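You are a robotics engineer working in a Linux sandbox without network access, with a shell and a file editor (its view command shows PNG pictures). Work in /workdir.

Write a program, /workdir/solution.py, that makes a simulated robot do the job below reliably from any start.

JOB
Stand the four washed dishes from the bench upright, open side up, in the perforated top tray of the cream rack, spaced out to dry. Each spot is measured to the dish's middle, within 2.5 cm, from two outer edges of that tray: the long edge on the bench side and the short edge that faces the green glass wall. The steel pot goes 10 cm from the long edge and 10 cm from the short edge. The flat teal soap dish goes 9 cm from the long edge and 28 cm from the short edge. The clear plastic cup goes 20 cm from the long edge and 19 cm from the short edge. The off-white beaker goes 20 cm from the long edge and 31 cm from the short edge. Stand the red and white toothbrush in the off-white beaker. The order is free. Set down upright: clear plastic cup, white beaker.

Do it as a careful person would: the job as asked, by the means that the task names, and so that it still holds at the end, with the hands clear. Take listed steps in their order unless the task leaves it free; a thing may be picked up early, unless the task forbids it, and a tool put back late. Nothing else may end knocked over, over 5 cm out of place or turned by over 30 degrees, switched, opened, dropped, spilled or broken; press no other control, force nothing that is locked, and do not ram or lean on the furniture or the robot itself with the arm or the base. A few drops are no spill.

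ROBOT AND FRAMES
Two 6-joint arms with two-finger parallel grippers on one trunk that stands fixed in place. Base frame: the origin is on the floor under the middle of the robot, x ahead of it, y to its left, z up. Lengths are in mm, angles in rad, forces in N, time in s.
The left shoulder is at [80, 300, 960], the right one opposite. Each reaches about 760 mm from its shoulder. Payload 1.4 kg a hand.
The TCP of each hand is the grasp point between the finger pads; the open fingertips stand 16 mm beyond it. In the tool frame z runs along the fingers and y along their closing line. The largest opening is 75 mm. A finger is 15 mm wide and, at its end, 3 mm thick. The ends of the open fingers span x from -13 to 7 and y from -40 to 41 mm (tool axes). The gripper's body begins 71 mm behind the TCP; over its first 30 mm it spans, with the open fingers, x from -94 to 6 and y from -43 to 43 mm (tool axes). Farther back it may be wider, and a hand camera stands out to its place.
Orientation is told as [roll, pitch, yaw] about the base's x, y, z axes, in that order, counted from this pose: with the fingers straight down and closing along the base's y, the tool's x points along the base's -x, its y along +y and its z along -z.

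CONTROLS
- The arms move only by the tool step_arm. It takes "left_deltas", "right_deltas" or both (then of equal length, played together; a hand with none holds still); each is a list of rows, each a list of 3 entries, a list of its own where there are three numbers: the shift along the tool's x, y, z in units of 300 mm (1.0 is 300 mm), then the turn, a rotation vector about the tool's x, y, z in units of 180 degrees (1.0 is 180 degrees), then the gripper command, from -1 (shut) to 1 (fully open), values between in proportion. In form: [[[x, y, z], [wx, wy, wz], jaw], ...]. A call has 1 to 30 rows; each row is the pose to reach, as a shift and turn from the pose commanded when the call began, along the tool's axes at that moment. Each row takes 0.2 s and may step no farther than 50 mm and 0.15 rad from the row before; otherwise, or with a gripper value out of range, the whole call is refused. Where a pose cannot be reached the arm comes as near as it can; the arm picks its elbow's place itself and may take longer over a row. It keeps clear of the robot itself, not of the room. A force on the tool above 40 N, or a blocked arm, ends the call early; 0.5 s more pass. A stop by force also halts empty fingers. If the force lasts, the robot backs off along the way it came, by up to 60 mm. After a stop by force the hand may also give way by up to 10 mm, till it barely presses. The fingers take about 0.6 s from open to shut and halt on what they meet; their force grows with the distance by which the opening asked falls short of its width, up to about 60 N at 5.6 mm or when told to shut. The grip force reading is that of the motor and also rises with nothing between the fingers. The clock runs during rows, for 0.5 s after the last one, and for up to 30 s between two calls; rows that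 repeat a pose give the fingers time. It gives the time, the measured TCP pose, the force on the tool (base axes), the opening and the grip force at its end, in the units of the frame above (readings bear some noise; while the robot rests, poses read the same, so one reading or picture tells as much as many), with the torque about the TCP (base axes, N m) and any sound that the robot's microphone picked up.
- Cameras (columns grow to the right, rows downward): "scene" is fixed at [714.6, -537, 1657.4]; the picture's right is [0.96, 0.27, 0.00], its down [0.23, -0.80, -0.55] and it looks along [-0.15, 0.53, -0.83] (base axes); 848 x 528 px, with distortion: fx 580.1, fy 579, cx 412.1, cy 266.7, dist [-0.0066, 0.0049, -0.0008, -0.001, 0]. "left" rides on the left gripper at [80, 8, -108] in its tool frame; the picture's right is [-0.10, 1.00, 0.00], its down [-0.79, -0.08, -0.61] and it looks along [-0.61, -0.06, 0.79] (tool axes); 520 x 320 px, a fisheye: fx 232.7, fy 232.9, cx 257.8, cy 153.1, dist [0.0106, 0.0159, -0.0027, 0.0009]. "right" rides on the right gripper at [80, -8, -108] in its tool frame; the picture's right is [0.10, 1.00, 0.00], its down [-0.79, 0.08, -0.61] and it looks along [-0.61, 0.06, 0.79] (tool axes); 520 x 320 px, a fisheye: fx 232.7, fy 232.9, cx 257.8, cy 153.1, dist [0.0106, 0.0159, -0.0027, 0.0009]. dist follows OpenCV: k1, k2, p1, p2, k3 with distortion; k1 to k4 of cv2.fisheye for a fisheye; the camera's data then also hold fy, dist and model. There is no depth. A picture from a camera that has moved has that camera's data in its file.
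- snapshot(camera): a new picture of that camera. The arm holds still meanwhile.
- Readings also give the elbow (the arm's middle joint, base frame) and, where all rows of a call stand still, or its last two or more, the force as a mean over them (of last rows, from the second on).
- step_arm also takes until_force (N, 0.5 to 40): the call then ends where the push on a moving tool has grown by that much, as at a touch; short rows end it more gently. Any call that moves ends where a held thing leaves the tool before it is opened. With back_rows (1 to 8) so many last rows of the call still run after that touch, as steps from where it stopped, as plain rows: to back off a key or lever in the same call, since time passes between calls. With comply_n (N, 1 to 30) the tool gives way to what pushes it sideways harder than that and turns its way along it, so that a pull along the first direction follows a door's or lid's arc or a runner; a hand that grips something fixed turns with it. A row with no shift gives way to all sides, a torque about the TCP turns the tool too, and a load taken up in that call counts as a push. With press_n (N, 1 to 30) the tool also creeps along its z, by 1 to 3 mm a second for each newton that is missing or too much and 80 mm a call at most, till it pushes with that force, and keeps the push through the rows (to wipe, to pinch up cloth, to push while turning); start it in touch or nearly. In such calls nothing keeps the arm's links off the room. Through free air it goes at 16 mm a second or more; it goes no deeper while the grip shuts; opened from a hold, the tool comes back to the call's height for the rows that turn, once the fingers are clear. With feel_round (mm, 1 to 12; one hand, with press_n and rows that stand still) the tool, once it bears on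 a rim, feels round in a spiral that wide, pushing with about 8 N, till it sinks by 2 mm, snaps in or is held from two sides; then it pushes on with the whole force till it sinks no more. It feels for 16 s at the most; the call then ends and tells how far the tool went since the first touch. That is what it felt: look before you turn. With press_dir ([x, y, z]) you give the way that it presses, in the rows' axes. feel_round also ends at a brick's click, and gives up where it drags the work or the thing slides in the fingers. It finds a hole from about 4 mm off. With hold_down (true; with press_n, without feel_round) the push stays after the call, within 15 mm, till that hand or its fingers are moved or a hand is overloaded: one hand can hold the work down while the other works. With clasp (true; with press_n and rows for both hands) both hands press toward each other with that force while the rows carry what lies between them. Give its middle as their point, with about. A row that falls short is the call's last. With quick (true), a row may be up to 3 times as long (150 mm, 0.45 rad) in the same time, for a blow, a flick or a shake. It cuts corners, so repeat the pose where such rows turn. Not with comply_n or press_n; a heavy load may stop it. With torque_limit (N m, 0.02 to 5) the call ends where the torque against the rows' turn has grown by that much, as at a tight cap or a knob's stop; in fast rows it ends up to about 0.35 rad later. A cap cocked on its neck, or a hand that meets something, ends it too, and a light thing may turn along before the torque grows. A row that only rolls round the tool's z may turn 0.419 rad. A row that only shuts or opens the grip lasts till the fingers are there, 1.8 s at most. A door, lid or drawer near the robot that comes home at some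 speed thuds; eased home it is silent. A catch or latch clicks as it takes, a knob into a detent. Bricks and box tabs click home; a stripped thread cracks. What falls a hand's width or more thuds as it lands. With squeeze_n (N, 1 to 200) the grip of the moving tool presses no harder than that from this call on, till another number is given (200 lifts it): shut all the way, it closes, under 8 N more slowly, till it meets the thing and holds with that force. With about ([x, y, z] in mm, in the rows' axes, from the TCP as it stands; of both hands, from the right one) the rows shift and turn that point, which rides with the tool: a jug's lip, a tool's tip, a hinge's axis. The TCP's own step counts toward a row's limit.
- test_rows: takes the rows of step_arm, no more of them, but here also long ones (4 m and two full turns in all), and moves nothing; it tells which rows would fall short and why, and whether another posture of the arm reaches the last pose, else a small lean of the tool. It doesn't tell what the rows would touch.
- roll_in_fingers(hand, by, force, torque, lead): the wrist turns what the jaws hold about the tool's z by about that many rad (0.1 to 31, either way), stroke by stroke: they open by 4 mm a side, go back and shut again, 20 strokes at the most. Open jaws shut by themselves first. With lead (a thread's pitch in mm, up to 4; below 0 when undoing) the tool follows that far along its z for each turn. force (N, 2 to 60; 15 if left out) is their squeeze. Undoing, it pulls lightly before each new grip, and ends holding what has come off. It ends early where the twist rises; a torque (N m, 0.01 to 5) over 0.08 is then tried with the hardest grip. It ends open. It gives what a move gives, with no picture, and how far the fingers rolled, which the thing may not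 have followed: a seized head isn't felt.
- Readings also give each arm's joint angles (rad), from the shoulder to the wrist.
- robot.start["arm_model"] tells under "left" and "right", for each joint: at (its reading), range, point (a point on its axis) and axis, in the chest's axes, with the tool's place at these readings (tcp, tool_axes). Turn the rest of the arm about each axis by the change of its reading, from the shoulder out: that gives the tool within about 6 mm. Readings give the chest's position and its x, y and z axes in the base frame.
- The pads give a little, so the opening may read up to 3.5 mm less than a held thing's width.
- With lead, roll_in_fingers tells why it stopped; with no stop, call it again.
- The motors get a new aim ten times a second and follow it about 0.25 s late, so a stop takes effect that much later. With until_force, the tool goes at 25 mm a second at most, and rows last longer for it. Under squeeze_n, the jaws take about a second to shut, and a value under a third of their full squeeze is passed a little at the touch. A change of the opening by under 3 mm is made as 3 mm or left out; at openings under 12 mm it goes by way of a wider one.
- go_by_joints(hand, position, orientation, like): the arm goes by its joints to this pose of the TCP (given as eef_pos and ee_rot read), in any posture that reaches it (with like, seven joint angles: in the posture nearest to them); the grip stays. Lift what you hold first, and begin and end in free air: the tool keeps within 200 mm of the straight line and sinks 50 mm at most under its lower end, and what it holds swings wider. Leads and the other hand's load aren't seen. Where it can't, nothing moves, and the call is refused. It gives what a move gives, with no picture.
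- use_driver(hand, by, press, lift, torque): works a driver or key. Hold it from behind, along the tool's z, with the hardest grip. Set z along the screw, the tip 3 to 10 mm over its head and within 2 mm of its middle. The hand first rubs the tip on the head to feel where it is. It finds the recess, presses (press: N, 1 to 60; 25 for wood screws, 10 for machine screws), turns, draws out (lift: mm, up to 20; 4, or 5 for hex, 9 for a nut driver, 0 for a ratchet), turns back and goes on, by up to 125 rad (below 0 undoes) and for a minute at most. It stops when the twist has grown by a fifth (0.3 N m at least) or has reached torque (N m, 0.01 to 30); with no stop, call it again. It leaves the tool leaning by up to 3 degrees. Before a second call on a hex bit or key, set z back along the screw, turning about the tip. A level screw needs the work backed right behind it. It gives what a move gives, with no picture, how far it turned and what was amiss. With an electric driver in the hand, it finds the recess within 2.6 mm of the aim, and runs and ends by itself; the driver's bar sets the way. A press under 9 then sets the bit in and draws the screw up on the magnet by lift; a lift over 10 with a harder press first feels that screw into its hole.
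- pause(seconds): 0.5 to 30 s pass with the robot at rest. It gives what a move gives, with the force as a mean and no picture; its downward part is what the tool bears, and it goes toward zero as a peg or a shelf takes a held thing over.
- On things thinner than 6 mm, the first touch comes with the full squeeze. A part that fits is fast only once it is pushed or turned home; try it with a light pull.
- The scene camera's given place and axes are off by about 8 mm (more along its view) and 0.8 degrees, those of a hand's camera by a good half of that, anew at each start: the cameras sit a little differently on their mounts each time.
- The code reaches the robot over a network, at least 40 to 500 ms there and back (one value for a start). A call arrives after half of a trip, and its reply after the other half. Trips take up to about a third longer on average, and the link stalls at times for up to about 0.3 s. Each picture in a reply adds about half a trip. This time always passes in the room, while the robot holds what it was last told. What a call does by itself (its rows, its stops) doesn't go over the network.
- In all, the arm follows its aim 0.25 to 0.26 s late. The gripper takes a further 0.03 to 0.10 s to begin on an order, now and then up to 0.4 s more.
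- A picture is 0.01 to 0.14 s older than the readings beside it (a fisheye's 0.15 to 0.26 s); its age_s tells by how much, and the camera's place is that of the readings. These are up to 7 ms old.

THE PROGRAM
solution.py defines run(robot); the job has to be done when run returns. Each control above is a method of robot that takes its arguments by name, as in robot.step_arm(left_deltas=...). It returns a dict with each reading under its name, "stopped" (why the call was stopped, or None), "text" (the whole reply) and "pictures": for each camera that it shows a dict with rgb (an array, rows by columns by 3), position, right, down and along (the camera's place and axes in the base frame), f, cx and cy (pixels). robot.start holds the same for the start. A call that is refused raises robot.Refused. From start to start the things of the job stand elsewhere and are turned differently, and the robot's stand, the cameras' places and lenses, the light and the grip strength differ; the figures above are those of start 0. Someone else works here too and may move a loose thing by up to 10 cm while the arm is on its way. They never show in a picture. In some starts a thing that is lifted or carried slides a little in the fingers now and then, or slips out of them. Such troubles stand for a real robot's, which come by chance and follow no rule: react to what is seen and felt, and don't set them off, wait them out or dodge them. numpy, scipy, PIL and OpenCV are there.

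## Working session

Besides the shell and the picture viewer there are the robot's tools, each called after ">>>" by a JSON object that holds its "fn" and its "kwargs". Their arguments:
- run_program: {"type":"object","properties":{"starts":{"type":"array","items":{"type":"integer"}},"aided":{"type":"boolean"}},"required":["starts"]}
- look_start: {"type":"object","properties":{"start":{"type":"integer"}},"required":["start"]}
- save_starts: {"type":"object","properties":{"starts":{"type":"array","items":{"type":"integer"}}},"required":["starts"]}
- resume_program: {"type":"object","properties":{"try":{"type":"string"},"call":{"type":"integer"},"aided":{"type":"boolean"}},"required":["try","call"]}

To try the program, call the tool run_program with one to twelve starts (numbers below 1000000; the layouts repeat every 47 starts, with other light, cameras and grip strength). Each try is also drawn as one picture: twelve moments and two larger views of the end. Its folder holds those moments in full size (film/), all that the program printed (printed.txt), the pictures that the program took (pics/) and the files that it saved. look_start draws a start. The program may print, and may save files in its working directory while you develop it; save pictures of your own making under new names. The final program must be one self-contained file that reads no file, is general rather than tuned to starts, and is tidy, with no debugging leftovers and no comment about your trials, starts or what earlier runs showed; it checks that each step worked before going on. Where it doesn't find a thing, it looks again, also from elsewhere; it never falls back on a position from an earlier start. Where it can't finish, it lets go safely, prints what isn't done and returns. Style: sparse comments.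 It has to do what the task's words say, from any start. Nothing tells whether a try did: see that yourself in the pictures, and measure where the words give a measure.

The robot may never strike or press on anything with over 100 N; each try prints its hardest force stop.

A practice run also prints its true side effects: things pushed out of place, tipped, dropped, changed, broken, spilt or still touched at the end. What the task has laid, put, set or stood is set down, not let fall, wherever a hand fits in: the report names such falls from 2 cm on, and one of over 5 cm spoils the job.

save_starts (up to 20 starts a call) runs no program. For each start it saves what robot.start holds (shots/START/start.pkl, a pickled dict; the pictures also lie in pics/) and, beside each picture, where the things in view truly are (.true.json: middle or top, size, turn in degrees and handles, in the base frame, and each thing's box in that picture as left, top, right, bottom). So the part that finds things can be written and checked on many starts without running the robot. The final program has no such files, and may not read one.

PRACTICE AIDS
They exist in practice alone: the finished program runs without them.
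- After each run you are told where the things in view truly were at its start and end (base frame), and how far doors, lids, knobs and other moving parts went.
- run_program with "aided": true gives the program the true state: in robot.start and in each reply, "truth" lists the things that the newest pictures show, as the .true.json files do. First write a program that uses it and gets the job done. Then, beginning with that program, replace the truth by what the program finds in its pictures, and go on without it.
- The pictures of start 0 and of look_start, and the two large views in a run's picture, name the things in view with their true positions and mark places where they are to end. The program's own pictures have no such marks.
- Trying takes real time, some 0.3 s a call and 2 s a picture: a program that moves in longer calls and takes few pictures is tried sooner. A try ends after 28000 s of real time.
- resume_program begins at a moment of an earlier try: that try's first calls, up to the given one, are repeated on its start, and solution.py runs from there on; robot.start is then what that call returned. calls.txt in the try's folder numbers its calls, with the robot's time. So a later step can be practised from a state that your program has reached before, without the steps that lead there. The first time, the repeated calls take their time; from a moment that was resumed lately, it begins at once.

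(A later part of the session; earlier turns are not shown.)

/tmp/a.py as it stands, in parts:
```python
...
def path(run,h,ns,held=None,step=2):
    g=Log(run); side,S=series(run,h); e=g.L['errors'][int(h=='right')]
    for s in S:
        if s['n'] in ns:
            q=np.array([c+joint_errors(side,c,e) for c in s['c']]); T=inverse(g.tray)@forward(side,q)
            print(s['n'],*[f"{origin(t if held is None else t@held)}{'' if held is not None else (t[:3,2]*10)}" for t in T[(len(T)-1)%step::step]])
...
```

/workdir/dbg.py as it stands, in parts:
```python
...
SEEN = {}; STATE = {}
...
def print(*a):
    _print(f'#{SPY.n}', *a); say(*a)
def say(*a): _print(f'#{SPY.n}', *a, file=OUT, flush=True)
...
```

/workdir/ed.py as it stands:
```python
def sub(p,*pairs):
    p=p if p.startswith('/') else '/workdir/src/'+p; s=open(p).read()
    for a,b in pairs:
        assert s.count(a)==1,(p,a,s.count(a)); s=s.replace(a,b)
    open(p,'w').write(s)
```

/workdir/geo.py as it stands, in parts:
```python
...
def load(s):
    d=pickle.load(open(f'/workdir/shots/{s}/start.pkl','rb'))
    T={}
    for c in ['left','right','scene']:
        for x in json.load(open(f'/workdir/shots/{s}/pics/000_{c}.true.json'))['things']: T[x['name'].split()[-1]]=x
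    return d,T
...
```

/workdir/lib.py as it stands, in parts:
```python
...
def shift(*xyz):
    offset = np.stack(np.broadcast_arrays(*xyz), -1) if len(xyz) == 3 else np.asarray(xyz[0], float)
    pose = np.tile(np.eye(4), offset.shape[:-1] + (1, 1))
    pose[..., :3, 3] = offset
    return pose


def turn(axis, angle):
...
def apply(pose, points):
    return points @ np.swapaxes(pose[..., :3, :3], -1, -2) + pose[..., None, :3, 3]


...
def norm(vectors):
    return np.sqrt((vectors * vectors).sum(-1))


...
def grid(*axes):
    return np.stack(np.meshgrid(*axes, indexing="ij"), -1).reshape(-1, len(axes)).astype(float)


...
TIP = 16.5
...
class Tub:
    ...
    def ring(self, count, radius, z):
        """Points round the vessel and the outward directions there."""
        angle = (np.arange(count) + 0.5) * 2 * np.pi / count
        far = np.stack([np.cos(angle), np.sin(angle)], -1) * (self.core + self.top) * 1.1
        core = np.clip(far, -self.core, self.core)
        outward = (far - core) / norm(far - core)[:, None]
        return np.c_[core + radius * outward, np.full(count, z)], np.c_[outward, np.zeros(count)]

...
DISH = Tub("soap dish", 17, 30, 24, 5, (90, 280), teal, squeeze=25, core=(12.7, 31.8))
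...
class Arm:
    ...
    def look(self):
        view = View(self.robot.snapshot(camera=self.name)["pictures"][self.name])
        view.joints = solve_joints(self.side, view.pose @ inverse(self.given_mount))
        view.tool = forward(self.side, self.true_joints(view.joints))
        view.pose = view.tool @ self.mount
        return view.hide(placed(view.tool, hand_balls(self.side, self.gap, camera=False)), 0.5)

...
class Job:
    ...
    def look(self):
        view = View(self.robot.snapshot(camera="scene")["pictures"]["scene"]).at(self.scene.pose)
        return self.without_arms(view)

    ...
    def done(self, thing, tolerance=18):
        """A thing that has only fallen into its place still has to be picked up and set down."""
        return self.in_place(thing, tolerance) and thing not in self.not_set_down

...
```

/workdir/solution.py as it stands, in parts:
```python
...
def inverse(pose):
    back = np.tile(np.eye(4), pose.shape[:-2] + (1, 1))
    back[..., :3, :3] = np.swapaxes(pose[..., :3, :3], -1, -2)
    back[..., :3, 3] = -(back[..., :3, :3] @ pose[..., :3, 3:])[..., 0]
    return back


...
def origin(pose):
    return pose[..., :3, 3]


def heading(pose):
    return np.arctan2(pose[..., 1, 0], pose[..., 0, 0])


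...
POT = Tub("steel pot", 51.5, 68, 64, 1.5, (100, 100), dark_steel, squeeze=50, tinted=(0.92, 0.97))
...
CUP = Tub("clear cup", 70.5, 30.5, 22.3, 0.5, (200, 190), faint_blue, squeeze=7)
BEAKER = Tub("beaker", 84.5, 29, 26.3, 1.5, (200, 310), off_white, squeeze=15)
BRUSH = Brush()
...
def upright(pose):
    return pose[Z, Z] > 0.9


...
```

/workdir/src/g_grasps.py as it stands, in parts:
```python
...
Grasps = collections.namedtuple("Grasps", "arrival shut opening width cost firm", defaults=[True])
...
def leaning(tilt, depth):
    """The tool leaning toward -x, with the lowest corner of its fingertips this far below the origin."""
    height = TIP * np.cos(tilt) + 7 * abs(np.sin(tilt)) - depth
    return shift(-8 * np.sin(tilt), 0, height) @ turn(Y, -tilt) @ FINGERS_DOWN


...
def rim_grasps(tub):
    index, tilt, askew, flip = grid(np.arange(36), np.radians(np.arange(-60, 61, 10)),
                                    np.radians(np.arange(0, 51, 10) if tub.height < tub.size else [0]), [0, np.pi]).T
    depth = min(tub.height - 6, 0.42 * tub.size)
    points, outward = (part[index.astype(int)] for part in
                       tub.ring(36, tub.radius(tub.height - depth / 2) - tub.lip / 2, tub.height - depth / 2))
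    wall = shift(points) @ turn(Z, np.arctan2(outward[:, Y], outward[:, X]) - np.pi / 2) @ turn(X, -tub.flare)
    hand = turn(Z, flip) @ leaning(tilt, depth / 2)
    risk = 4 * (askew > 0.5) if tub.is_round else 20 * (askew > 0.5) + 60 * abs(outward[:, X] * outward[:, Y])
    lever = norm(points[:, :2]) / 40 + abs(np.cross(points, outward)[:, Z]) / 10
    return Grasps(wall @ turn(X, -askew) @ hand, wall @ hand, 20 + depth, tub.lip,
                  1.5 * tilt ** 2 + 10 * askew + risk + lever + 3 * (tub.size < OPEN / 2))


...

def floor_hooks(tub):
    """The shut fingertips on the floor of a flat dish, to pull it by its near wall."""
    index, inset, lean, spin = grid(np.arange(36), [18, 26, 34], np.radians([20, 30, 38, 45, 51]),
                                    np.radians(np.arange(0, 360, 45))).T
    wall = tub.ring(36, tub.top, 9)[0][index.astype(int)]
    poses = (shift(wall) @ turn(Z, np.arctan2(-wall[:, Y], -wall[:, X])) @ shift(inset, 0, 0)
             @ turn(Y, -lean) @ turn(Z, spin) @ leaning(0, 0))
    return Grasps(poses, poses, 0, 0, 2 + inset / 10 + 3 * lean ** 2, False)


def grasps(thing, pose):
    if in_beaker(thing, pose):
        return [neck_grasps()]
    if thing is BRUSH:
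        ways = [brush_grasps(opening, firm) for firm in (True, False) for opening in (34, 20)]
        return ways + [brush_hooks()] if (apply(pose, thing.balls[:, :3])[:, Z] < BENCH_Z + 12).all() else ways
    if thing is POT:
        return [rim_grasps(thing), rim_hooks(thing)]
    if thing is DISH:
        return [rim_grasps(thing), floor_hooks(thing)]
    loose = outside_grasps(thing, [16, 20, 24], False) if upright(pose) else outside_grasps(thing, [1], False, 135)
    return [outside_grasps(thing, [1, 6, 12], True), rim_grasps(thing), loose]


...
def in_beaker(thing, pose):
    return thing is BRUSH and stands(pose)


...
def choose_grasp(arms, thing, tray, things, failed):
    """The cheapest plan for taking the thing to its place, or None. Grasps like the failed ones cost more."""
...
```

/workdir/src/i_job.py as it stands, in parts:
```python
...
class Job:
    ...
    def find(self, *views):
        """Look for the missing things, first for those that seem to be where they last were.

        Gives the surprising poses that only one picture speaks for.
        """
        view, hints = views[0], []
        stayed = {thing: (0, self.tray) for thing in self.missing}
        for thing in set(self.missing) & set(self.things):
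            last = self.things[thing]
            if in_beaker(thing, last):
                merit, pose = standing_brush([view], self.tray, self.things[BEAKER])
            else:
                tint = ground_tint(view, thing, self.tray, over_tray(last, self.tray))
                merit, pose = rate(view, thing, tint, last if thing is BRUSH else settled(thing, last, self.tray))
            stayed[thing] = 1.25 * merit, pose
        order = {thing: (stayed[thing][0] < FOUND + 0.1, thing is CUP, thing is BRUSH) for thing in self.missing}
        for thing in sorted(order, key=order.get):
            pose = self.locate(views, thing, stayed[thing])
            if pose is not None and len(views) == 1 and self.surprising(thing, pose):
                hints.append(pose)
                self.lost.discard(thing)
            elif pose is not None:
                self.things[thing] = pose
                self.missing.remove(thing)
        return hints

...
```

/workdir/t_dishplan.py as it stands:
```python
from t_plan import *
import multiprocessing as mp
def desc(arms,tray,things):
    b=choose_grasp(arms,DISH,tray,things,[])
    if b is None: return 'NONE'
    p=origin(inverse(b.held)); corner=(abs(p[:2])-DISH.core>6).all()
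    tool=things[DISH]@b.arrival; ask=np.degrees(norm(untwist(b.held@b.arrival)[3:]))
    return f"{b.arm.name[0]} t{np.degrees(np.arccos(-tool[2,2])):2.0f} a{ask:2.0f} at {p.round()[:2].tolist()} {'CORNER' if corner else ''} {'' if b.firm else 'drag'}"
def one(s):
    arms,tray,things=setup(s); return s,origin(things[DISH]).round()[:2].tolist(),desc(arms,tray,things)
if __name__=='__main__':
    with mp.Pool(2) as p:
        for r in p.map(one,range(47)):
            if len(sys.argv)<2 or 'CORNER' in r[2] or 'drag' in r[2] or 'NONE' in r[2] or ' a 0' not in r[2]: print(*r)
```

```bash
cd /workdir && python3 - <<'E'
from ed import sub
s=open('src/g_grasps.py').read()
a=s.index('def floor_hooks'); b=s.index('def grasps(')
s=s[:a]+'''def dish_hooks(tub):
    """The shut fingertips just inside a flat dish, leaning sideways to reach far, to pull it by its near wall."""
    index, inset, height, lean, spin = grid(np.arange(36), [14, 20, 27], [9, 13, 17], np.radians([38, 45, 51, 57, 62]),
                                            np.radians([-110, -90, -70, 70, 90, 110])).T
    wall = tub.ring(36, tub.top, 0)[0][index.astype(int)]
    poses = (shift(wall) @ turn(Z, np.arctan2(-wall[:, Y], -wall[:, X])) @ shift(inset, 0, height)
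             @ turn(Y, -lean) @ turn(Z, spin) @ leaning(0, 0))
    return Grasps(poses, poses, 0, 0, height / 4 - inset / 20 + 3 * lean ** 2, False)


'''+s[b:].replace('floor_hooks','dish_hooks')
open('src/g_grasps.py','w').write(s)
E
python3 build.py; sed -i 's/out+=f. drag y{tool\[2,1\]:.1f} x{tool\[2,0\]:.1f}/out+=f\x27 drag h{apply(b.arrival,np.array([[0,0,TIP]]))[0,2]:.0f} in{-DISH.distance(apply(b.arrival,np.array([[0,0,TIP]]))*[1,1,0]+[0,0,17],True)[0]*-1+5:.0f} x{tool[2,0]:.1f}/' t_hook.py; time python3 t_hook.py 4 | awk '$1>725||$1==0'
```

```text
0 34 popped  | r t62 drag h17 in20 x-0.0 32 p17 | r t57 drag h17 in27 x-0.0 32 p14 | r t43 a20 [-15.0, -61.0] CORNER
726 13 start  | l t43 a20 [-42.0, 9.0]
726 20 moved  | l t40 a20 [-42.0, -5.0]
726 25 moved  | l t48 a20 [-42.0, -2.0]
735 9 moved  | l t51 drag h17 in27 x-0.0 104 p4 | l t29 a10 [-42.0, 6.0]
736 0 moved  | l t51 drag h17 in27 x-0.0 104 p4 | l t53 a0 [-10.0, -61.0]
740 0 moved  | l t51 drag h17 in27 x-0.0 104 p4 | l t31 a10 [-42.0, -5.0]
740 7 moved  | l t57 drag h17 in27 x-0.0 104 p4 | l t29 a10 [-42.0, -6.0]
741 10 moved  | l t57 drag h17 in27 x-0.0 104 p4 | l t29 a10 [-42.0, -6.0]
742 39 moved  | l t51 drag h17 in27 x-0.0 104 p4 | l t29 a10 [-42.0, -6.0]
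748 32 moved  | l t57 drag h17 in27 x-0.0 104 p4 | l t29 a10 [-42.0, -6.0]
749 39 moved  | l t57 drag h17 in27 x-0.0 104 p4 | l t31 a10 [-42.0, -7.0]
750 28 moved  | l t57 drag h17 in27 x-0.0 104 p4 | l t31 a10 [-42.0, -5.0]
751 20 moved  | l t57 drag h17 in27 x-0.0 104 p4 | l t29 a10 [-42.0, 6.0]
753 35 moved  | l t57 drag h17 in21 x-0.3 104 p4 | l t41 a10 [-42.0, -2.0]
754 33 moved  | l t57 drag h17 in27 x-0.0 104 p4 | l t35 a10 [-42.0, -3.0]
756 9 moved  | l t57 drag h17 in25 x-0.3 104 p4 | l t35 a10 [-42.0, -3.0]
756 38 moved  | l t57 drag h17 in27 x-0.0 104 p4 | l t35 a10 [-42.0, -3.0]
757 1 moved  | l t62 drag h17 in25 x-0.3 104 p4 | l t31 a10 [-42.0, 7.0]
757 46 moved  | l t57 drag h17 in27 x-0.0 104 p4 | l t35 a10 [-42.0, 3.0]
758 13 moved  | l t57 drag h17 in22 x-0.3 104 p4 | l t41 a10 [-42.0, 10.0]
759 11 moved  | l t57 drag h17 in27 x-0.0 104 p4 | l t53 a0 [-18.0, -61.0] CORNER
760 34 start  | r t56 a10 [-42.0, -35.0] CORNER
760 38 moved  | l t57 drag h17 in27 x-0.0 104 p4 | l t35 a10 [-42.0, 9.0]
761 11 moved  | l t57 drag h17 in27 x-0.0 104 p4 | l t53 a0 [-10.0, -61.0]
761 28 moved  | l t57 drag h17 in27 x-0.0 104 p4 | l t53 a0 [-10.0, -61.0]
763 18 moved  | l t57 drag h17 in27 x-0.0 104 p4 | l t35 a10 [-42.0, 9.0]
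763 28 moved  | l t57 drag h17 in27 x-0.0 104 p4 | l t39 a20 [-42.0, 6.0]
763 46 moved  | l t57 drag h17 in27 x-0.0 104 p4 | l t53 a0 [-18.0, -61.0] CORNER
766 31 moved  | l t62 drag h17 in25 x-0.3 104 p4 | l t39 a20 [-42.0, 6.0]
767 43 moved  | l t62 drag h17 in25 x-0.3 104 p4 | l t43 a20 [-42.0, 9.0]
768 11 moved  | l t62 drag h17 in27 x-0.0 104 p5 | l t53 a0 [-18.0, -61.0] CORNER
775 31 moved  | l t62 drag h17 in20 x-0.0 104 p5 | l t39 a20 [-42.0, -6.0]
782 34 moved  NONE
785 32 moved  NONE
789 1 moved  NONE
797 13 moved  NONE
real	1m2.106s
user	1m48.607s
sys	0m5.808s
```

```bash
cd /workdir && python3 - <<'E'
s=open('src/g_grasps.py').read()
a=s.index('def dish_hooks'); b=s.index('def grasps(')
s=s[:a]+'''def dish_hooks(tub):
    """The shut fingertips just inside a flat dish, leaning sideways to reach far, to pull it by its near wall."""
    index, inset, lean, spin = grid(np.arange(36), [20, 27], np.radians([45, 51, 57, 62]),
                                    np.radians([-110, -90, -70, 70, 90, 110])).T
    wall = tub.ring(36, tub.top, tub.height)[0][index.astype(int)]
    poses = (shift(wall) @ turn(Z, np.arctan2(-wall[:, Y], -wall[:, X])) @ shift(inset, 0, 0)
             @ turn(Y, -lean) @ turn(Z, spin) @ leaning(0, 0))
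    return Grasps(poses, poses, 0, 0, 3 * lean ** 2 + (27 - inset) / 7, False)


'''+s[b:]
open('src/g_grasps.py','w').write(s)
E
cat trace.py; cat droptest.py | head -40
cat > dishtest.py <<'E'
# dev: dish only
_np0 = Job.next_plan
def _np(job):
    if job.done(DISH): return None
    return choose_grasp(job.arms, DISH, job.tray, job.things, job.failed) if DISH not in job.missing and job.tries[DISH] < 6 else None
Job.next_plan = _np
_gr = grasps
def grasps(thing, pose):
    ways = _gr(thing, pose)
    return ways[1:] if FORCE_DRAG and thing is DISH and not JOB.tries[DISH] else ways
FORCE_DRAG = True
_drag = Job.drag
def _d(job, plan):
    arm = plan.arm; g = arm.glide
    def gl(*a, **k):
        g(*a, **k); job.look(); say('TRUE', SEEN['dish']['centre'], SEEN['dish']['yaw'], SEEN['dish']['tilt'], 'tip', apply(arm.tool, np.array([[0, 0, TIP]]))[0])
    arm.glide = gl
    try: _drag(job, plan)
    finally: del arm.glide
Job.drag = _d
E
python3 build.py verb.py dbg.py dishtest.py
```

```text
_sd = Job.set_down
def _traced(job, plan, end, over):
    global TRACE
    TRACE = plan.thing is BRUSH
    try: _sd(job, plan, end, over)
    finally: TRACE = False
Job.set_down = _traced
TRACE = False
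def _trace(r, t, arm, *a, **k):
    if TRACE:
        SPY.snapshot(camera='scene'); SPY.snapshot(camera=arm.name); say('TRUE', [(k, SEEN[k]['centre'], SEEN[k]['tilt']) for k in ('beaker', 'toothbrush')], origin(arm.tool).round())
wrap(Arm, 'send', _trace)

# ================= dev only: force the corner pinch on the dish at the first try
_plain_rim = rim_grasps
def rim_grasps(tub):
    ways = _plain_rim(tub)
    if tub is DISH and not JOB.failed:
        ways = ways._replace(cost=ways.cost + 100 * (norm(origin(ways.shut)[:, :2] - [-39, -46]) > 6))
    return ways
_plain_next = Job.next_plan
Job.next_plan = lambda job: None if job.done(DISH) else _plain_next(job)
```

>>> {"fn": "run_program", "kwargs": {"starts": [10092,34,81,128,13,1], "aided": true}}

```text
start 10092: the program ran to its end; ended at 146 s after 87 calls; force stops 0; side effects: none; picture: runs/059_start10092/film.png
truly, at the start (base frame, mm): steel pot middle [507.0, -521.0, 826.0], turned -135.0 degrees; top rack tray top [453.0, -170.0, 820.0], turned -135.0 degrees; soap dish middle [815.0, -177.0, 808.0], turned -135.0 degrees; clear dosing cup middle [592.0, -394.0, 835.0], turned -135.0 degrees; white beaker middle [769.0, -365.0, 843.0], turned -46.0 degrees; old toothbrush middle [649.0, -362.0, 805.0], turned -135.0 degrees; yellow bench drawer middle [500.0, -637.0, 669.0], slid to 0.0 (shut 0.0, open 330.0)
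truly, at the end (base frame, mm): steel pot middle [507.0, -521.0, 826.0], turned -135.0 degrees; top rack tray top [453.0, -170.0, 820.0], turned -135.0 degrees; soap dish middle [550.0, -136.0, 828.0], turned -135.0 degrees; clear dosing cup middle [592.0, -394.0, 835.0], turned -135.0 degrees; white beaker middle [769.0, -365.0, 843.0], turned -46.0 degrees; old toothbrush middle [649.0, -362.0, 805.0], turned -135.0 degrees; yellow bench drawer middle [500.0, -637.0, 669.0], slid to 0.0 (shut 0.0, open 330.0)
truly, parts that move: yellow bench drawer slides from 0 (shut) to 330 (open) mm: 0 at the start, 0 to 0 on the way, 0 at the end; green bench drawer slides from 0 (shut) to 330 (open) mm: 0 at the start, 0 to 0 on the way, 0 at the end
#87 Not done: clear cup, beaker, toothbrush, steel pot
#87 time 183 cpu 25

start 34: the program ran to its end; ended at 176 s after 89 calls; force stops 0; side effects: none; picture: runs/059_start34/film.png
truly, at the start (base frame, mm): steel pot middle [507.0, -521.0, 826.0], turned -135.0 degrees; top rack tray top [453.0, -170.0, 820.0], turned -135.0 degrees; soap dish middle [815.0, -177.0, 808.0], turned -135.0 degrees; clear dosing cup middle [592.0, -394.0, 835.0], turned -135.0 degrees; white beaker middle [769.0, -365.0, 843.0], turned -46.0 degrees; old toothbrush middle [649.0, -362.0, 805.0], turned -135.0 degrees; yellow bench drawer middle [500.0, -637.0, 669.0], slid to 0.0 (shut 0.0, open 330.0)
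truly, at the end (base frame, mm): steel pot middle [507.0, -521.0, 826.0], turned -135.0 degrees; top rack tray top [453.0, -170.0, 820.0], turned -135.0 degrees; soap dish middle [552.0, -138.0, 828.0], turned -135.0 degrees; clear dosing cup middle [592.0, -394.0, 835.0], turned -135.0 degrees; white beaker middle [769.0, -365.0, 843.0], turned -46.0 degrees; old toothbrush middle [649.0, -362.0, 805.0], turned -135.0 degrees; yellow bench drawer middle [500.0, -637.0, 669.0], slid to 0.0 (shut 0.0, open 330.0)
truly, parts that move: yellow bench drawer slides from 0 (shut) to 330 (open) mm: 0 at the start, 0 to 0 on the way, 0 at the end; green bench drawer slides from 0 (shut) to 330 (open) mm: 0 at the start, 0 to 0 on the way, 0 at the end
#89 Not done: clear cup, beaker, toothbrush, steel pot
#89 time 207 cpu 24

start 81: the program ran to its end; ended at 248 s after 141 calls; force stops 0; side effects: none; picture: runs/059_start81/film.png
truly, at the start (base frame, mm): steel pot middle [507.0, -521.0, 826.0], turned -135.0 degrees; top rack tray top [453.0, -170.0, 820.0], turned -135.0 degrees; soap dish middle [815.0, -177.0, 808.0], turned -135.0 degrees; clear dosing cup middle [592.0, -394.0, 835.0], turned -135.0 degrees; white beaker middle [769.0, -365.0, 843.0], turned -46.0 degrees; old toothbrush middle [649.0, -362.0, 805.0], turned -135.0 degrees; yellow bench drawer middle [500.0, -637.0, 669.0], slid to 0.0 (shut 0.0, open 330.0)
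truly, at the end (base frame, mm): steel pot middle [507.0, -521.0, 826.0], turned -135.0 degrees; top rack tray top [453.0, -170.0, 820.0], turned -135.0 degrees; soap dish middle [547.0, -136.0, 828.0], turned -132.0 degrees; clear dosing cup middle [592.0, -394.0, 835.0], turned -135.0 degrees; white beaker middle [769.0, -365.0, 843.0], turned -46.0 degrees; old toothbrush middle [649.0, -362.0, 805.0], turned -135.0 degrees; yellow bench drawer middle [500.0, -637.0, 669.0], slid to 0.0 (shut 0.0, open 330.0)
truly, parts that move: yellow bench drawer slides from 0 (shut) to 330 (open) mm: 0 at the start, 0 to 0 on the way, 0 at the end; green bench drawer slides from 0 (shut) to 330 (open) mm: 0 at the start, 0 to 0 on the way, 0 at the end
#41 the soap dish has been moved
#60 the soap dish cannot be set down the way it sits in the hand
#104 the soap dish is not where it seemed to be
#141 Not done: clear cup, beaker, toothbrush, steel pot
#141 time 318 cpu 44

start 128: the program ran to its end; ended at 93 s after 45 calls; force stops 0; side effects: none; picture: runs/059_start128/film.png
truly, at the start (base frame, mm): steel pot middle [507.0, -521.0, 826.0], turned -135.0 degrees; top rack tray top [453.0, -170.0, 820.0], turned -135.0 degrees; soap dish middle [815.0, -177.0, 808.0], turned -135.0 degrees; clear dosing cup middle [592.0, -394.0, 835.0], turned -135.0 degrees; white beaker middle [769.0, -365.0, 843.0], turned -46.0 degrees; old toothbrush middle [649.0, -362.0, 805.0], turned -135.0 degrees; yellow bench drawer middle [500.0, -637.0, 669.0], slid to 0.0 (shut 0.0, open 330.0)
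truly, at the end (base frame, mm): steel pot middle [507.0, -521.0, 826.0], turned -135.0 degrees; top rack tray top [453.0, -170.0, 820.0], turned -135.0 degrees; soap dish middle [895.0, -197.0, 808.0], turned -135.0 degrees; clear dosing cup middle [592.0, -394.0, 835.0], turned -135.0 degrees; white beaker middle [769.0, -365.0, 843.0], turned -46.0 degrees; old toothbrush middle [649.0, -362.0, 805.0], turned -135.0 degrees; yellow bench drawer middle [500.0, -637.0, 669.0], slid to 0.0 (shut 0.0, open 330.0)
truly, parts that move: yellow bench drawer slides from 0 (shut) to 330 (open) mm: 0 at the start, 0 to 0 on the way, 0 at the end; green bench drawer slides from 0 (shut) to 330 (open) mm: 0 at the start, 0 to 0 on the way, 0 at the end
#40 the soap dish has been moved
#45 Not done: soap dish, clear cup, beaker, toothbrush, steel pot
#45 time 106 cpu 17

start 13: the program ran to its end; ended at 140 s after 87 calls; force stops 0; side effects: none; picture: runs/059_start13/film.png
truly, at the start (base frame, mm): steel pot middle [678.0, -260.0, 826.0], turned -90.0 degrees; top rack tray top [390.0, -50.0, 820.0], turned -90.0 degrees; soap dish middle [784.0, 208.0, 808.0], turned -90.0 degrees; clear dosing cup middle [647.0, -110.0, 835.0], turned -90.0 degrees; white beaker middle [679.0, 45.0, 843.0], turned 147.0 degrees; old toothbrush middle [665.0, -47.0, 805.0], turned -90.0 degrees; yellow bench drawer middle [754.0, -347.0, 669.0], slid to 0.0 (shut 0.0, open 330.0); green bench drawer middle [754.0, 200.0, 669.0], slid to 0.0 (shut 0.0, open 330.0)
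truly, at the end (base frame, mm): steel pot middle [678.0, -260.0, 826.0], turned -90.0 degrees; top rack tray top [390.0, -50.0, 820.0], turned -90.0 degrees; soap dish middle [435.0, 36.0, 828.0], turned -90.0 degrees; clear dosing cup middle [647.0, -110.0, 835.0], turned -90.0 degrees; white beaker middle [679.0, 45.0, 843.0], turned 147.0 degrees; old toothbrush middle [665.0, -47.0, 805.0], turned -90.0 degrees
truly, parts that move: yellow bench drawer slides from 0 (shut) to 330 (open) mm: 0 at the start, 0 to 0 on the way, 0 at the end; green bench drawer slides from 0 (shut) to 330 (open) mm: 0 at the start, 0 to 0 on the way, 0 at the end; frosted sliding door slides from 0 (shut) to 650 (open) mm: 650 at the start, 650 to 650 on the way, 650 at the end
#87 Not done: clear cup, beaker, toothbrush, steel pot
#87 time 179 cpu 24

start 1: the program ran to its end; ended at 190 s after 87 calls; force stops 0; side effects: none; picture: runs/059_start1/film.png
truly, at the start (base frame, mm): steel pot middle [678.0, -160.0, 826.0], turned -90.0 degrees; top rack tray top [390.0, 50.0, 820.0], turned -90.0 degrees; soap dish middle [788.0, 324.0, 808.0], turned -90.0 degrees; clear dosing cup middle [647.0, -10.0, 835.0], turned -90.0 degrees; white beaker middle [631.0, 159.0, 843.0], turned -79.0 degrees; old toothbrush middle [665.0, 53.0, 805.0], turned -90.0 degrees; green bench drawer middle [754.0, 300.0, 669.0], slid to 0.0 (shut 0.0, open 330.0); yellow bench drawer middle [754.0, -247.0, 669.0], slid to 0.0 (shut 0.0, open 330.0)
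truly, at the end (base frame, mm): steel pot middle [678.0, -160.0, 826.0], turned -90.0 degrees; top rack tray top [390.0, 50.0, 820.0], turned -90.0 degrees; soap dish middle [437.0, 135.0, 828.0], turned -89.0 degrees; clear dosing cup middle [647.0, -10.0, 835.0], turned -90.0 degrees; white beaker middle [631.0, 159.0, 843.0], turned -79.0 degrees; old toothbrush middle [665.0, 53.0, 805.0], turned -90.0 degrees
truly, parts that move: green bench drawer slides from 0 (shut) to 330 (open) mm: 0 at the start, 0 to 0 on the way, 0 at the end; yellow bench drawer slides from 0 (shut) to 330 (open) mm: 0 at the start, 0 to 0 on the way, 0 at the end; frosted sliding door slides from 0 (shut) to 650 (open) mm: 650 at the start, 650 to 650 on the way, 650 at the end
#87 Not done: clear cup, beaker, toothbrush, steel pot
#87 time 218 cpu 24
```

```bash
cd /workdir; for s in 10092 34 13 1; do echo == $s; grep -E "PLAN|TRUE|down|grip 0|moved$" runs/059_start$s/dbg.txt | cut -c1-170; done; echo == 81; grep -v -E "send|CAL" runs/059_start81/dbg.txt | cut -c1-190; echo == 128;  grep -v -E "CAL" runs/059_start128/dbg.txt | tail -16| cut -c1-190
```

```text
== 10092
#36 PLAN soap dish ('right', 'firm False open 0 place 9.7 tilt 57 askew 0', [-22.0, -46.0, 26.0])
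#47 down [ 0.8  3.6 -5.2]
#49 TRUE [824.0, -172.0, 808.0] -135.0 0 tip [ 785.9 -183.1  812.8]
#51 TRUE [772.0, -189.0, 808.0] -135.0 0 tip [ 731.9 -203.6  813.4]
#53 TRUE [772.0, -189.0, 808.0] -135.0 0 tip [ 732.2 -200.4  858.8]
#55 PLAN soap dish ('right', 'firm True open 31 place 0.0 tilt 41 askew 10', [-16.0, -63.0, 22.0])
#67 grip 0 gap 2.2 F 25.4 miss [ 1.4  1.2 -3.8]
#82 down [2.8 0.6 0.3]
== 34
#38 PLAN soap dish ('right', 'firm False open 0 place 10.0 tilt 57 askew 0', [-22.0, -46.0, 26.0])
#52 down [ 0.4  3.1 -6.6]
#54 TRUE [822.0, -173.0, 808.0] -135.0 0 tip [ 780.7 -183.9  810. ]
#56 TRUE [772.0, -191.0, 808.0] -135.0 0 tip [ 730.2 -208.2  811.7]
#58 TRUE [772.0, -191.0, 808.0] -135.0 0 tip [ 726.8 -207.8  852.7]
#60 PLAN soap dish ('right', 'firm True open 31 place 0.0 tilt 41 askew 10', [-16.0, -63.0, 22.0])
#71 grip 0 gap 2.0 F 28.1 miss [3.3 0.1 0.5]
#84 down [ 4.6  1.3 -0.7]
== 13
#36 PLAN soap dish ('left', 'firm False open 0 place 4.0 tilt 51 askew 0', [-29.0, 4.0, 27.0])
#51 down [ 3.2 -0.8 -8.1]
#53 TRUE [784.0, 208.0, 808.0] -90.0 0 tip [766.6 211.4 809.5]
#55 TRUE [681.0, 227.0, 808.0] -90.0 0 tip [663.6 225.  808.7]
#57 TRUE [681.0, 227.0, 808.0] -90.0 0 tip [664.8 225.  852.6]
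#59 PLAN soap dish ('left', 'firm True open 31 place 0.0 tilt 19 askew 0', [-42.0, -6.0, 22.0])
#69 grip 0 gap 2.0 F 34.7 miss [3.1 0.3 0.1]
#82 down [ 2.8 -1.8  0.1]
== 1
#37 PLAN soap dish ('left', 'firm False open 0 place 4.0 tilt 51 askew 0', [-29.0, -4.0, 27.0])
#52 down [  0.4   1.  -10.5]
#54 TRUE [788.0, 324.0, 808.0] -90.0 0 tip [774.9 323.3 804.7]
#56 TRUE [687.0, 314.0, 808.0] -89.0 0 tip [675.3 309.7 806.2]
#58 TRUE [687.0, 314.0, 808.0] -89.0 0 tip [675.6 309.7 851.6]
#60 PLAN soap dish ('left', 'firm True open 31 place 0.0 tilt 19 askew 0', [-42.0, -6.0, 22.0])
#70 grip 0 gap 2.0 F 27.5 miss [ 3.4 -0.2  0.3]
#82 down [ 1.9 -2.3  2.8]
== 81
#37 SURVEY [('dish', [261.0, 252.0, -20.0], 'err [-0.1  0.5  0.5] tilt 0/0'), ('beaker', [362.0, 86.0, -20.0], 'err [ 0.6  0.9 -0.8] tilt 0/0'), ('pot', [287.0, -209.0, -20.0], 'err [ 0.8  1
#37 PLAN soap dish ('right', 'firm False open 0 place 10.1 tilt 57 askew 0', [-22.0, -46.0, 26.0])
#41 unchanged -0.07 [261.0, 252.0, -12.0]
#41 the soap dish has been moved
#42 grip 0 gap 0.0 F 40.9 miss [-1.1  0.7 -1.7]
#46 locate soap dish  stayed 0.07 ([288.0, 204.0, -20.0], 'upright', np.True_, 'surprise', False)
#46 SURVEY [('dish', [288.0, 204.0, -20.0], 'err [-0.3  0.3  0.5] tilt 0/0'), ('beaker', [362.0, 87.0, -20.0], 'err [ 0.6  1.  -0.8] tilt 0/0'), ('pot', [287.0, -209.0, -20.0], 'err [ 0.8  1
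#46 PLAN soap dish ('right', 'firm True open 31 place 0.1 tilt 56 askew 10', [-43.0, -12.0, 21.0])
#50 fit 1 soap dish q 0.15 seen 0 ev 0.0 moved [0. 0. 0. 0. 0. 0.] err [-0.3  0.3  0.5] tilt 0/0
#53 fit 1 soap dish q 0.15 seen 0 ev 0.0 moved [0. 0. 0. 0. 0. 0.] err [-0.3  0.3  0.5] tilt 0/0
#56 grip 0 gap 2.2 F 30.7 miss [ 1.9 -0.3 -3.4]
#60 fit 2 soap dish q 0.62 seen 47 ev 22.8 moved [ 3.2 -3.2 -0.4 -9.2 -3.5  1. ] err [ 1.8 -3.5 -5.8] tilt 15/16
#60 fit 2 soap dish q 0.63 seen 47 ev 23.3 moved [ 3.9 -3.5 -1.8 -8.2 -5.5  0.9] err [ 2.4 -3.9 -7.1] tilt 15/18
#60 the soap dish cannot be set down the way it sits in the hand
#63 fit 2 soap dish q 0.59 seen 47 ev 21.6 moved [-0.4 -0.8 -0.1  0.1  0.1  0.4] err [ 1.8 -4.3 -5.3] tilt 18/17
#63 fit 2 soap dish q 0.59 seen 47 ev 21.7 moved [-0.2 -0.7 -0.2  0.1  0.1  0.8] err [ 2.  -4.2 -5.2] tilt 18/17
#67 fit 2 soap dish q 0.62 seen 22 ev 11.2 moved [ 2.9 -0.3  2.7  3.7 -3.  -2.4] err [ 2.9 -4.4 -7. ] tilt 9/5
#67 fit 2 soap dish q 0.62 seen 22 ev 11.4 moved [ 2.8  1.1  4.8  5.3 -3.3 -1.8] err [ 2.7 -3.2 -5. ] tilt 9/6
#70 fit 2 soap dish q 0.60 seen 22 ev 10.9 moved [ 0.5 -0.2  0.8  0.9 -0.4 -0.3] err [ 2.8 -2.8 -4.8] tilt 12/9
#70 fit 2 soap dish q 0.61 seen 22 ev 11.0 moved [-0.1  2.1  4.1  2.   0.3  0.8] err [ 2.1 -1.  -1.4] tilt 12/9
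#74 fit 2 soap dish q 0.62 seen 22 ev 11.2 moved [-0.7  2.2  0.2 -0.2  0.1  1.8] err [ 3.2 -3.2 -5.7] tilt 4/2
#74 fit 2 soap dish q 0.62 seen 22 ev 11.4 moved [-1.6  3.6  3.1  0.5 -0.1  1. ] err [ 2.3 -1.8 -2.9] tilt 4/1
#77 fit 2 soap dish q 0.58 seen 45 ev 20.1 moved [-1.2 -3.3 -3.6 -4.6  3.2 -1.2] err [ 3.8 -5.5 -8.2] tilt 5/4
#77 fit 2 soap dish q 0.63 seen 45 ev 22.5 moved [-3.1  4.3  4.4  2.8  1.1 -1.1] err [ 1.2  0.8 -0.1] tilt 5/4
#81 fit 2 soap dish q 0.61 seen 22 ev 11.1 moved [ 0.7 -0.5 -0.2 -1.9 -1.  -0.2] err [ 1.1 -0.7 -0.2] tilt 5/3
#81 fit 2 soap dish q 0.62 seen 22 ev 11.3 moved [-0.3  1.2  3.2 -1.2 -0.5  0.3] err [0.2 0.7 3.2] tilt 5/3
#89 down [4.3 0.3 3.2]
#90 grip 31 gap 31.1 F 0.0 miss [ 1.2 -0.  -1.8]
#93 grip 31 gap 31.1 F 0.1 miss [ 0.6 -0.4 -0.4]
#97 SURVEY [('dish', [277.0, 197.0, -16.0], 'err [-0.6 -1.5  4.1] tilt 0/4'), ('beaker', [362.0, 86.0, -20.0], 'err [ 0.6  0.9 -0.8] tilt 0/0'), ('pot', [287.0, -209.0, -20.0], 'err [ 0.9  1
#97 PLAN soap dish ('right', 'firm True open 31 place 0.0 tilt 51 askew 10', [-44.0, -23.0, 22.0])
#101 fit 1 soap dish q 0.51 seen 32 ev 12.1 moved [-1.6 -1.9 -6.3 -0.   0.   0.6] err [-2.2 -3.  -2.3] tilt 0/4
#104 fit 1 soap dish q 0.44 seen 30 ev 9.1 moved [ 0.1  1.2 -0.9 -0.   0.1  2. ] err [-2.1 -1.7 -3.1] tilt 0/4
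#104 the soap dish is not where it seemed to be
#105 grip 31 gap 31.1 F 0.1 miss [1.4 1.8 1.1]
#109 SURVEY [('dish', [277.0, 197.0, -16.0], 'err [-0.5 -1.6  4.1] tilt 0/4'), ('beaker', [362.0, 86.0, -20.0], 'err [ 0.6  0.9 -0.8] tilt 0/0'), ('pot', [287.0, -209.0, -20.0], 'err [ 0.8  
#109 PLAN soap dish ('right', 'firm True open 31 place 0.0 tilt 51 askew 10', [-44.0, -23.0, 22.0])
#113 fit 1 soap dish q 0.51 seen 32 ev 12.2 moved [-1.9 -2.1 -6.5 -0.   0.   0.7] err [-2.3 -3.3 -2.5] tilt 0/4
#116 fit 1 soap dish q 0.44 seen 30 ev 9.1 moved [-0.   1.5 -0.5 -0.   0.   0.2] err [-2.4 -1.7 -2.9] tilt 0/4
#122 grip 0 gap 2.3 F 27.4 miss [2.5 1.1 0.2]
#127 fit 2 soap dish q 0.63 seen 49 ev 24.4 moved [ 2.6  3.2  5.2 -6.4 -6.1 -1.9] err [0.9 1.5 1.6] tilt 16/16
#127 fit 2 soap dish q 0.63 seen 49 ev 24.6 moved [ 2.4  2.9  5.3 -6.5 -5.8 -2. ] err [0.7 1.2 1.6] tilt 16/16
#131 fit 2 soap dish q 0.53 seen 50 ev 19.6 moved [ 1.3 -2.3  0.  -0.1  1.1 -2.2] err [0.3 0.7 2.2] tilt 1/1
#131 fit 2 soap dish q 0.54 seen 49 ev 19.9 moved [ 1.8 -2.4 -1.7  1.7 -0.2 -0.3] err [0.7 0.4 0.5] tilt 1/2
#136 down [1.5 0.9 4.2]
#137 grip 31 gap 30.5 F 0.1 miss [1.5 1.1 1.4]
#141 SURVEY [('dish', [43.0, 90.0, 0.0], 'err [ 0.3 -0.2  0.5] tilt 0/0'), ('beaker', [362.0, 86.0, -20.0], 'err [ 0.6  0.9 -0.8] tilt 0/0'), ('pot', [287.0, -209.0, -20.0], 'err [ 0.8  1.2 
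#141 Not done: clear cup, beaker, toothbrush, steel pot
#141 time 318 cpu 44
== 128
#36 SURVEY [('dish', [261.0, 251.0, -20.0], 'err [ 0.4 -0.   0.5] tilt 0/0'), ('beaker', [362.0, 86.0, -20.0], 'err [ 0.6  0.4 -0.8] tilt 0/0'), ('pot', [287.0, -209.0, -20.0], 'err [ 1.   0
#36 PLAN soap dish ('right', 'firm False open 0 place 10.3 tilt 57 askew 0', [-22.0, -46.0, 26.0])
#37    send 13 miss [-1.5 -5.1 -1.7] F [-11.2, 1.0, -0.6] gap 0.0
#38    send 5 miss [-1.8  1.9 -0.5] F [-12.2, -1.1, 2.0] gap 0.0
#40 unchanged 0.02 [261.0, 251.0, -12.0]
#40 the soap dish has been moved
#41    send 4 miss [-0.9  2.2  0.2] F [-6.3, -0.9, 1.3] gap 0.0
#41 grip 0 gap 0.0 F 40.9 miss [-0.9  2.2  0.2]
#42    send 5 miss [1.8 2.5 2.9] F [-1.3, 0.5, -3.5] gap 0.0
#43    send 5 miss [1.2 2.  4.1] F [10.9, 0.2, 1.0] gap 0.0
#44    send 15 miss [-0.7 -0.6  0.3] F [2.7, -1.2, 1.9] gap 0.0
#45 locate soap dish  stayed 0.01 ([333.0, 294.0, -20.0], 'upright', np.True_, 'surprise', False)
#45 SURVEY [('dish', [333.0, 294.0, -20.0], 'err [1.3 0.3 0.5] tilt 0/0'), ('beaker', [362.0, 86.0, -20.0], 'err [ 0.6  0.4 -0.8] tilt 0/0'), ('pot', [287.0, -209.0, -20.0], 'err [ 1.1  0.6 
#45 PLAN soap dish None
#45 Not done: soap dish, clear cup, beaker, toothbrush, steel pot
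#45 time 106 cpu 17
```

```bash
cd /workdir && cat > t_moved.py <<'E'
import glob,pickle,numpy as np,re,os
R=[]
for f in sorted(glob.glob('runs/0*/dbg.txt')):
    txt=open(f).read()
    ms=re.findall(r'#(\d+) the (.*) has been moved',txt)
    if not ms or not os.path.exists(f[:-7]+'log.pkl'): continue
    L=pickle.load(open(f[:-7]+'log.pkl','rb')); st={t['name'].split()[-1]:t for t in L['start'].get('truth') or []}
    if 'tray' not in st: continue
    for k in {m[1].split()[-1] for m in ms}:
        n0=min(int(m[0]) for m in ms if m[1].endswith(k))
        nxt=[t for n,_,_,r in L['log'] if n>n0+1 for t in r.get('truth') or [] if t['name'].endswith(k)]
        if not nxt or k not in st: continue
        a,b=np.array(st[k]['centre']),np.array(nxt[0]['centre'])
        if not 15<np.linalg.norm(a-b)<110: continue
        d=lambda p:min(np.linalg.norm(p-[80,300*s,960]) for s in (1,-1))
        R.append((round(d(b)),round(d(a)),k,f[5:-8],a[:2].tolist(),(b-a)[:2].tolist(),st['tray']['yaw']))
for r in sorted(R): print(*r)
E
python3 t_moved.py
```

```text
523 597 cup 015_start1772 [647.0, -160.0] [-63.0, -81.0] -90.0
549 576 dish 023_start2753 [604.0, 115.0] [-4.0, 95.0] -90.0
560 611 cup 014_start1005 [647.0, -110.0] [-54.0, -2.0] -90.0
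592 586 dish 044_start7025 [640.0, 216.0] [12.0, 91.0] -90.0
603 649 cup 047_start5398 [647.0, -10.0] [-50.0, -5.0] -90.0
608 589 dish 030_start5125 [632.0, 163.0] [34.0, 82.0] -90.0
619 552 beaker 015_start1723 [591.0, 128.0] [71.0, -4.0] -90.0
625 614 pot 026_start3139 [678.0, -260.0] [10.0, -90.0] -90.0
627 656 toothbrush 055_start5741 [665.0, -47.0] [0.0, -89.0] -90.0
631 619 pot 055_start5496 [678.0, -210.0] [17.0, -52.0] -90.0
637 573 beaker 026_start3380 [616.0, 134.0] [71.0, 11.0] -90.0
638 656 toothbrush 026_start3090 [665.0, -47.0] [9.0, -80.0] -90.0
649 691 dish 030_start4717 [754.0, 308.0] [-46.0, 52.0] -90.0
655 629 pot 058_start10154 [678.0, -160.0] [40.0, -73.0] -90.0
657 619 pot 023_start2802 [678.0, -210.0] [43.0, -40.0] -90.0
657 715 dish 047_start5545 [777.0, 354.0] [-61.0, 7.0] -90.0
665 702 beaker 056_start9434 [769.0, -365.0] [-35.0, 46.0] -135.0
669 654 toothbrush 023_start2654 [665.0, 53.0] [1.0, -71.0] -90.0
682 594 dish 030_start4987 [652.0, 245.0] [89.0, -18.0] -90.0
686 614 pot 026_start2459 [678.0, -260.0] [68.0, 54.0] -90.0
703 637 beaker 047_start5643 [650.0, 42.0] [82.0, 22.0] -90.0
707 649 cup 015_start1879 [647.0, -10.0] [74.0, -19.0] -90.0
711 638 toothbrush 015_start1574 [665.0, -97.0] [70.0, 26.0] -90.0
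737 654 toothbrush 026_start3040 [665.0, 53.0] [78.0, -35.0] -90.0
740 761 dish 059_start81 [815.0, -177.0] [-14.0, -53.0] -135.0
758 726 dish 012_start60 [784.0, 208.0] [15.0, -94.0] -90.0
835 761 dish 059_start128 [815.0, -177.0] [80.0, -20.0] -135.0
```

```bash
cd /workdir && python3 - <<'E'
from ed import sub
sub('g_grasps.py',
("""    risk = 4 * (askew > 0.5) if tub.is_round else 20 * (askew > 0.5) + 60 * abs(outward[:, X] * outward[:, Y])
""","""    risk = 4 * (askew > 0.5)
    if not tub.is_round:
        risk = 5 * risk + 8 * (abs(tilt) > 0.8) + 60 * abs(outward[:, X] * outward[:, Y])
"""))
sub('i_job.py',
("""            last = self.things[thing]
            if in_beaker(thing, last):
""","""            last = self.things[thing]
            if thing is not BRUSH and upright(last):
                last = shift(origin(last)) @ turn(Z, heading(last))
            if in_beaker(thing, last):
"""))
E
python3 build.py; awk 'length>120{print FILENAME": "FNR": "length}' solution.py; time python3 t_hook.py 3; python3 t_dishplan.py > /tmp/new.txt; awk '{print $5,$6,$7}' /tmp/new.txt | sed 's/ at.*//' | sort | uniq -c
```

```text
0 34 popped  | r t62 drag h17 in20 x-0.0 32 p17 | r t57 drag h17 in27 x-0.0 32 p14 | r t43 a20 [-15.0, -61.0] CORNER
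589 2 start  | l t28 a0 [-15.0, 61.0] CORNER
703 1 moved  | l t39 a20 [-42.0, -6.0]
703 31 moved  | l t48 a20 [-42.0, -2.0]
706 41 moved  | l t40 a20 [-42.0, -5.0]
707 38 moved  | l t40 a20 [-42.0, 7.0]
710 17 moved  | l t39 a20 [-42.0, -6.0]
715 10 moved  | l t40 a20 [-42.0, 7.0]
715 46 moved  | l t39 a20 [-42.0, 6.0]
721 31 start  | l t43 a20 [-42.0, 9.0]
724 1 start  | l t51 drag h17 in27 x-0.0 104 p4 | l t29 a10 [-42.0, -6.0]
724 17 moved  | l t43 a20 [-42.0, 9.0]
726 13 start  | l t43 a20 [-42.0, 9.0]
726 20 moved  | l t51 drag h17 in25 x-0.3 104 p4 | l t29 a10 [-42.0, -6.0]
735 9 moved  | l t51 drag h17 in27 x-0.0 104 p4 | l t29 a10 [-42.0, 6.0]
736 0 moved  | l t51 drag h17 in27 x-0.0 104 p4 | l t29 a10 [-42.0, -6.0]
740 0 moved  | l t51 drag h17 in27 x-0.0 104 p4 | l t31 a10 [-42.0, -5.0]
741 10 moved  | l t57 drag h17 in27 x-0.0 104 p4 | l t29 a10 [-42.0, -6.0]
748 32 moved  | l t57 drag h17 in27 x-0.0 104 p4 | l t29 a10 [-42.0, -6.0]
749 39 moved  | l t57 drag h17 in27 x-0.0 104 p4 | l t31 a10 [-42.0, -5.0]
750 28 moved  | l t57 drag h17 in27 x-0.0 104 p4 | l t31 a10 [-42.0, -5.0]
753 35 moved  | l t57 drag h17 in21 x-0.3 104 p4 | l t41 a10 [-42.0, -2.0]
754 33 moved  | l t57 drag h17 in27 x-0.0 104 p4 | l t35 a10 [-42.0, -3.0]
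757 46 moved  | l t57 drag h17 in27 x-0.0 104 p4 | l t35 a10 [-42.0, 3.0]
758 13 moved  | l t57 drag h17 in22 x-0.3 104 p4 | l t41 a10 [-42.0, 10.0]
760 34 start  | r t57 drag h17 in26 x-0.0 80 p10 | r t44 a0 [-9.0, -61.0]
760 38 moved  | l t57 drag h17 in27 x-0.0 104 p4 | l t35 a10 [-42.0, 9.0]
761 11 moved  | l t57 drag h17 in27 x-0.0 104 p4 | l t35 a10 [-42.0, -9.0]
761 28 moved  | l t57 drag h17 in27 x-0.0 104 p4 | l t35 a10 [-42.0, -9.0]
763 18 moved  | l t57 drag h17 in27 x-0.0 104 p4 | l t35 a10 [-42.0, 9.0]
763 46 moved  | l t57 drag h17 in27 x-0.0 104 p4 | l t39 a20 [-42.0, 6.0]
766 31 moved  | l t62 drag h17 in25 x-0.3 104 p4 | l t39 a20 [-42.0, 6.0]
767 43 moved  | l t62 drag h17 in25 x-0.3 104 p4 | l t43 a20 [-42.0, 9.0]
768 11 moved  | l t62 drag h17 in27 x-0.0 104 p5 | l t39 a20 [-42.0, -6.0]
782 34 moved  NONE
785 32 moved  NONE
789 1 moved  NONE
797 13 moved  NONE
      9 t19 a 0
      3 t22 a 0
      9 t28 a 0
      2 t29 a10
      3 t31 a10
      3 t35 a 0
      4 t35 a10
      5 t39 a20
      3 t40 a20
      2 t43 a20
      2 t44 a 0
      1 t51 a 0
      1 t57 a 0
real	0m36.743s
user	1m5.910s
sys	0m3.414s
```

```bash
cd /workdir && cat > t_shallow.py <<'E'
import glob,pickle,numpy as np,collections
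from solution import *
H=dict(pot=POT,dish=DISH,cup=CUP,beaker=BEAKER); R=collections.defaultdict(list)
for f in sorted(glob.glob('runs/0*/log.pkl')):
    if f[5:8]<'025': continue
    try: L=pickle.load(open(f,'rb'))
    except Exception as e: continue
    for n,k,views,pose,r,tool in L['fits']:
        if k in H and len(views)==2:
            g=inverse(r[0])@tool; tips=apply(g,np.array([[-7,0,TIP],[7,0,TIP]]))[:,Z].min()
            R[k].append((round(H[k].height-tips,1),round(float(r[1]),2),f[5:-8],n))
for k,v in R.items():
    v.sort(); d=[x[0] for x in v]; print(k,len(v),np.percentile(d,[1,5,50,95]).round(),v[:8])
E
python3 t_shallow.py
```

```text
dish 250 [-4.  3.  9. 15.] [(np.float64(-5.0), 0.62, '055_start9434', 56), (np.float64(-4.0), 0.51, '056_start128', 57), (np.float64(-3.7), 0.55, '055_start9434', 52), (np.float64(-3.6), 0.63, '055_start9434', 56), (np.float64(-1.8), 0.48, '056_start34', 58), (np.float64(-1.8), 0.51, '056_start128', 57), (np.float64(1.1), 0.53, '026_start3380', 48), (np.float64(1.8), 0.51, '030_start4852', 52)]
cup 192 [14. 17. 47. 58.] [(np.float64(12.6), 0.42, '030_start4771', 80), (np.float64(14.2), 0.45, '030_start4717', 93), (np.float64(14.3), 0.44, '030_start4800', 81), (np.float64(15.1), 0.42, '030_start4717', 93), (np.float64(15.8), 0.43, '030_start4800', 77), (np.float64(15.8), 0.43, '030_start4800', 77), (np.float64(15.8), 0.44, '030_start4800', 81), (np.float64(16.6), 0.37, '030_start4717', 89)]
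beaker 196 [23. 35. 47. 53.] [(np.float64(23.0), 0.4, '030_start4771', 113), (np.float64(23.0), 0.41, '030_start4771', 109), (np.float64(23.0), 0.41, '030_start4771', 109), (np.float64(23.1), 0.41, '030_start4771', 113), (np.float64(29.7), 0.38, '047_start5398', 126), (np.float64(31.5), 0.43, '030_start5122', 106), (np.float64(31.6), 0.43, '030_start5122', 106), (np.float64(34.1), 0.44, '030_start4717', 120)]
pot 238 [10. 16. 28. 35.] [(np.float64(8.0), 0.19, '044_start7189', 184), (np.float64(9.0), 0.44, '030_start5074', 174), (np.float64(9.2), 0.51, '055_start5741', 301), (np.float64(10.5), 0.41, '044_start7180', 204), (np.float64(11.7), 0.49, '055_start5741', 305), (np.float64(11.9), 0.5, '055_start5741', 305), (np.float64(12.4), 0.46, '055_start5741', 271), (np.float64(13.5), 0.45, '055_start5741', 271)]
```

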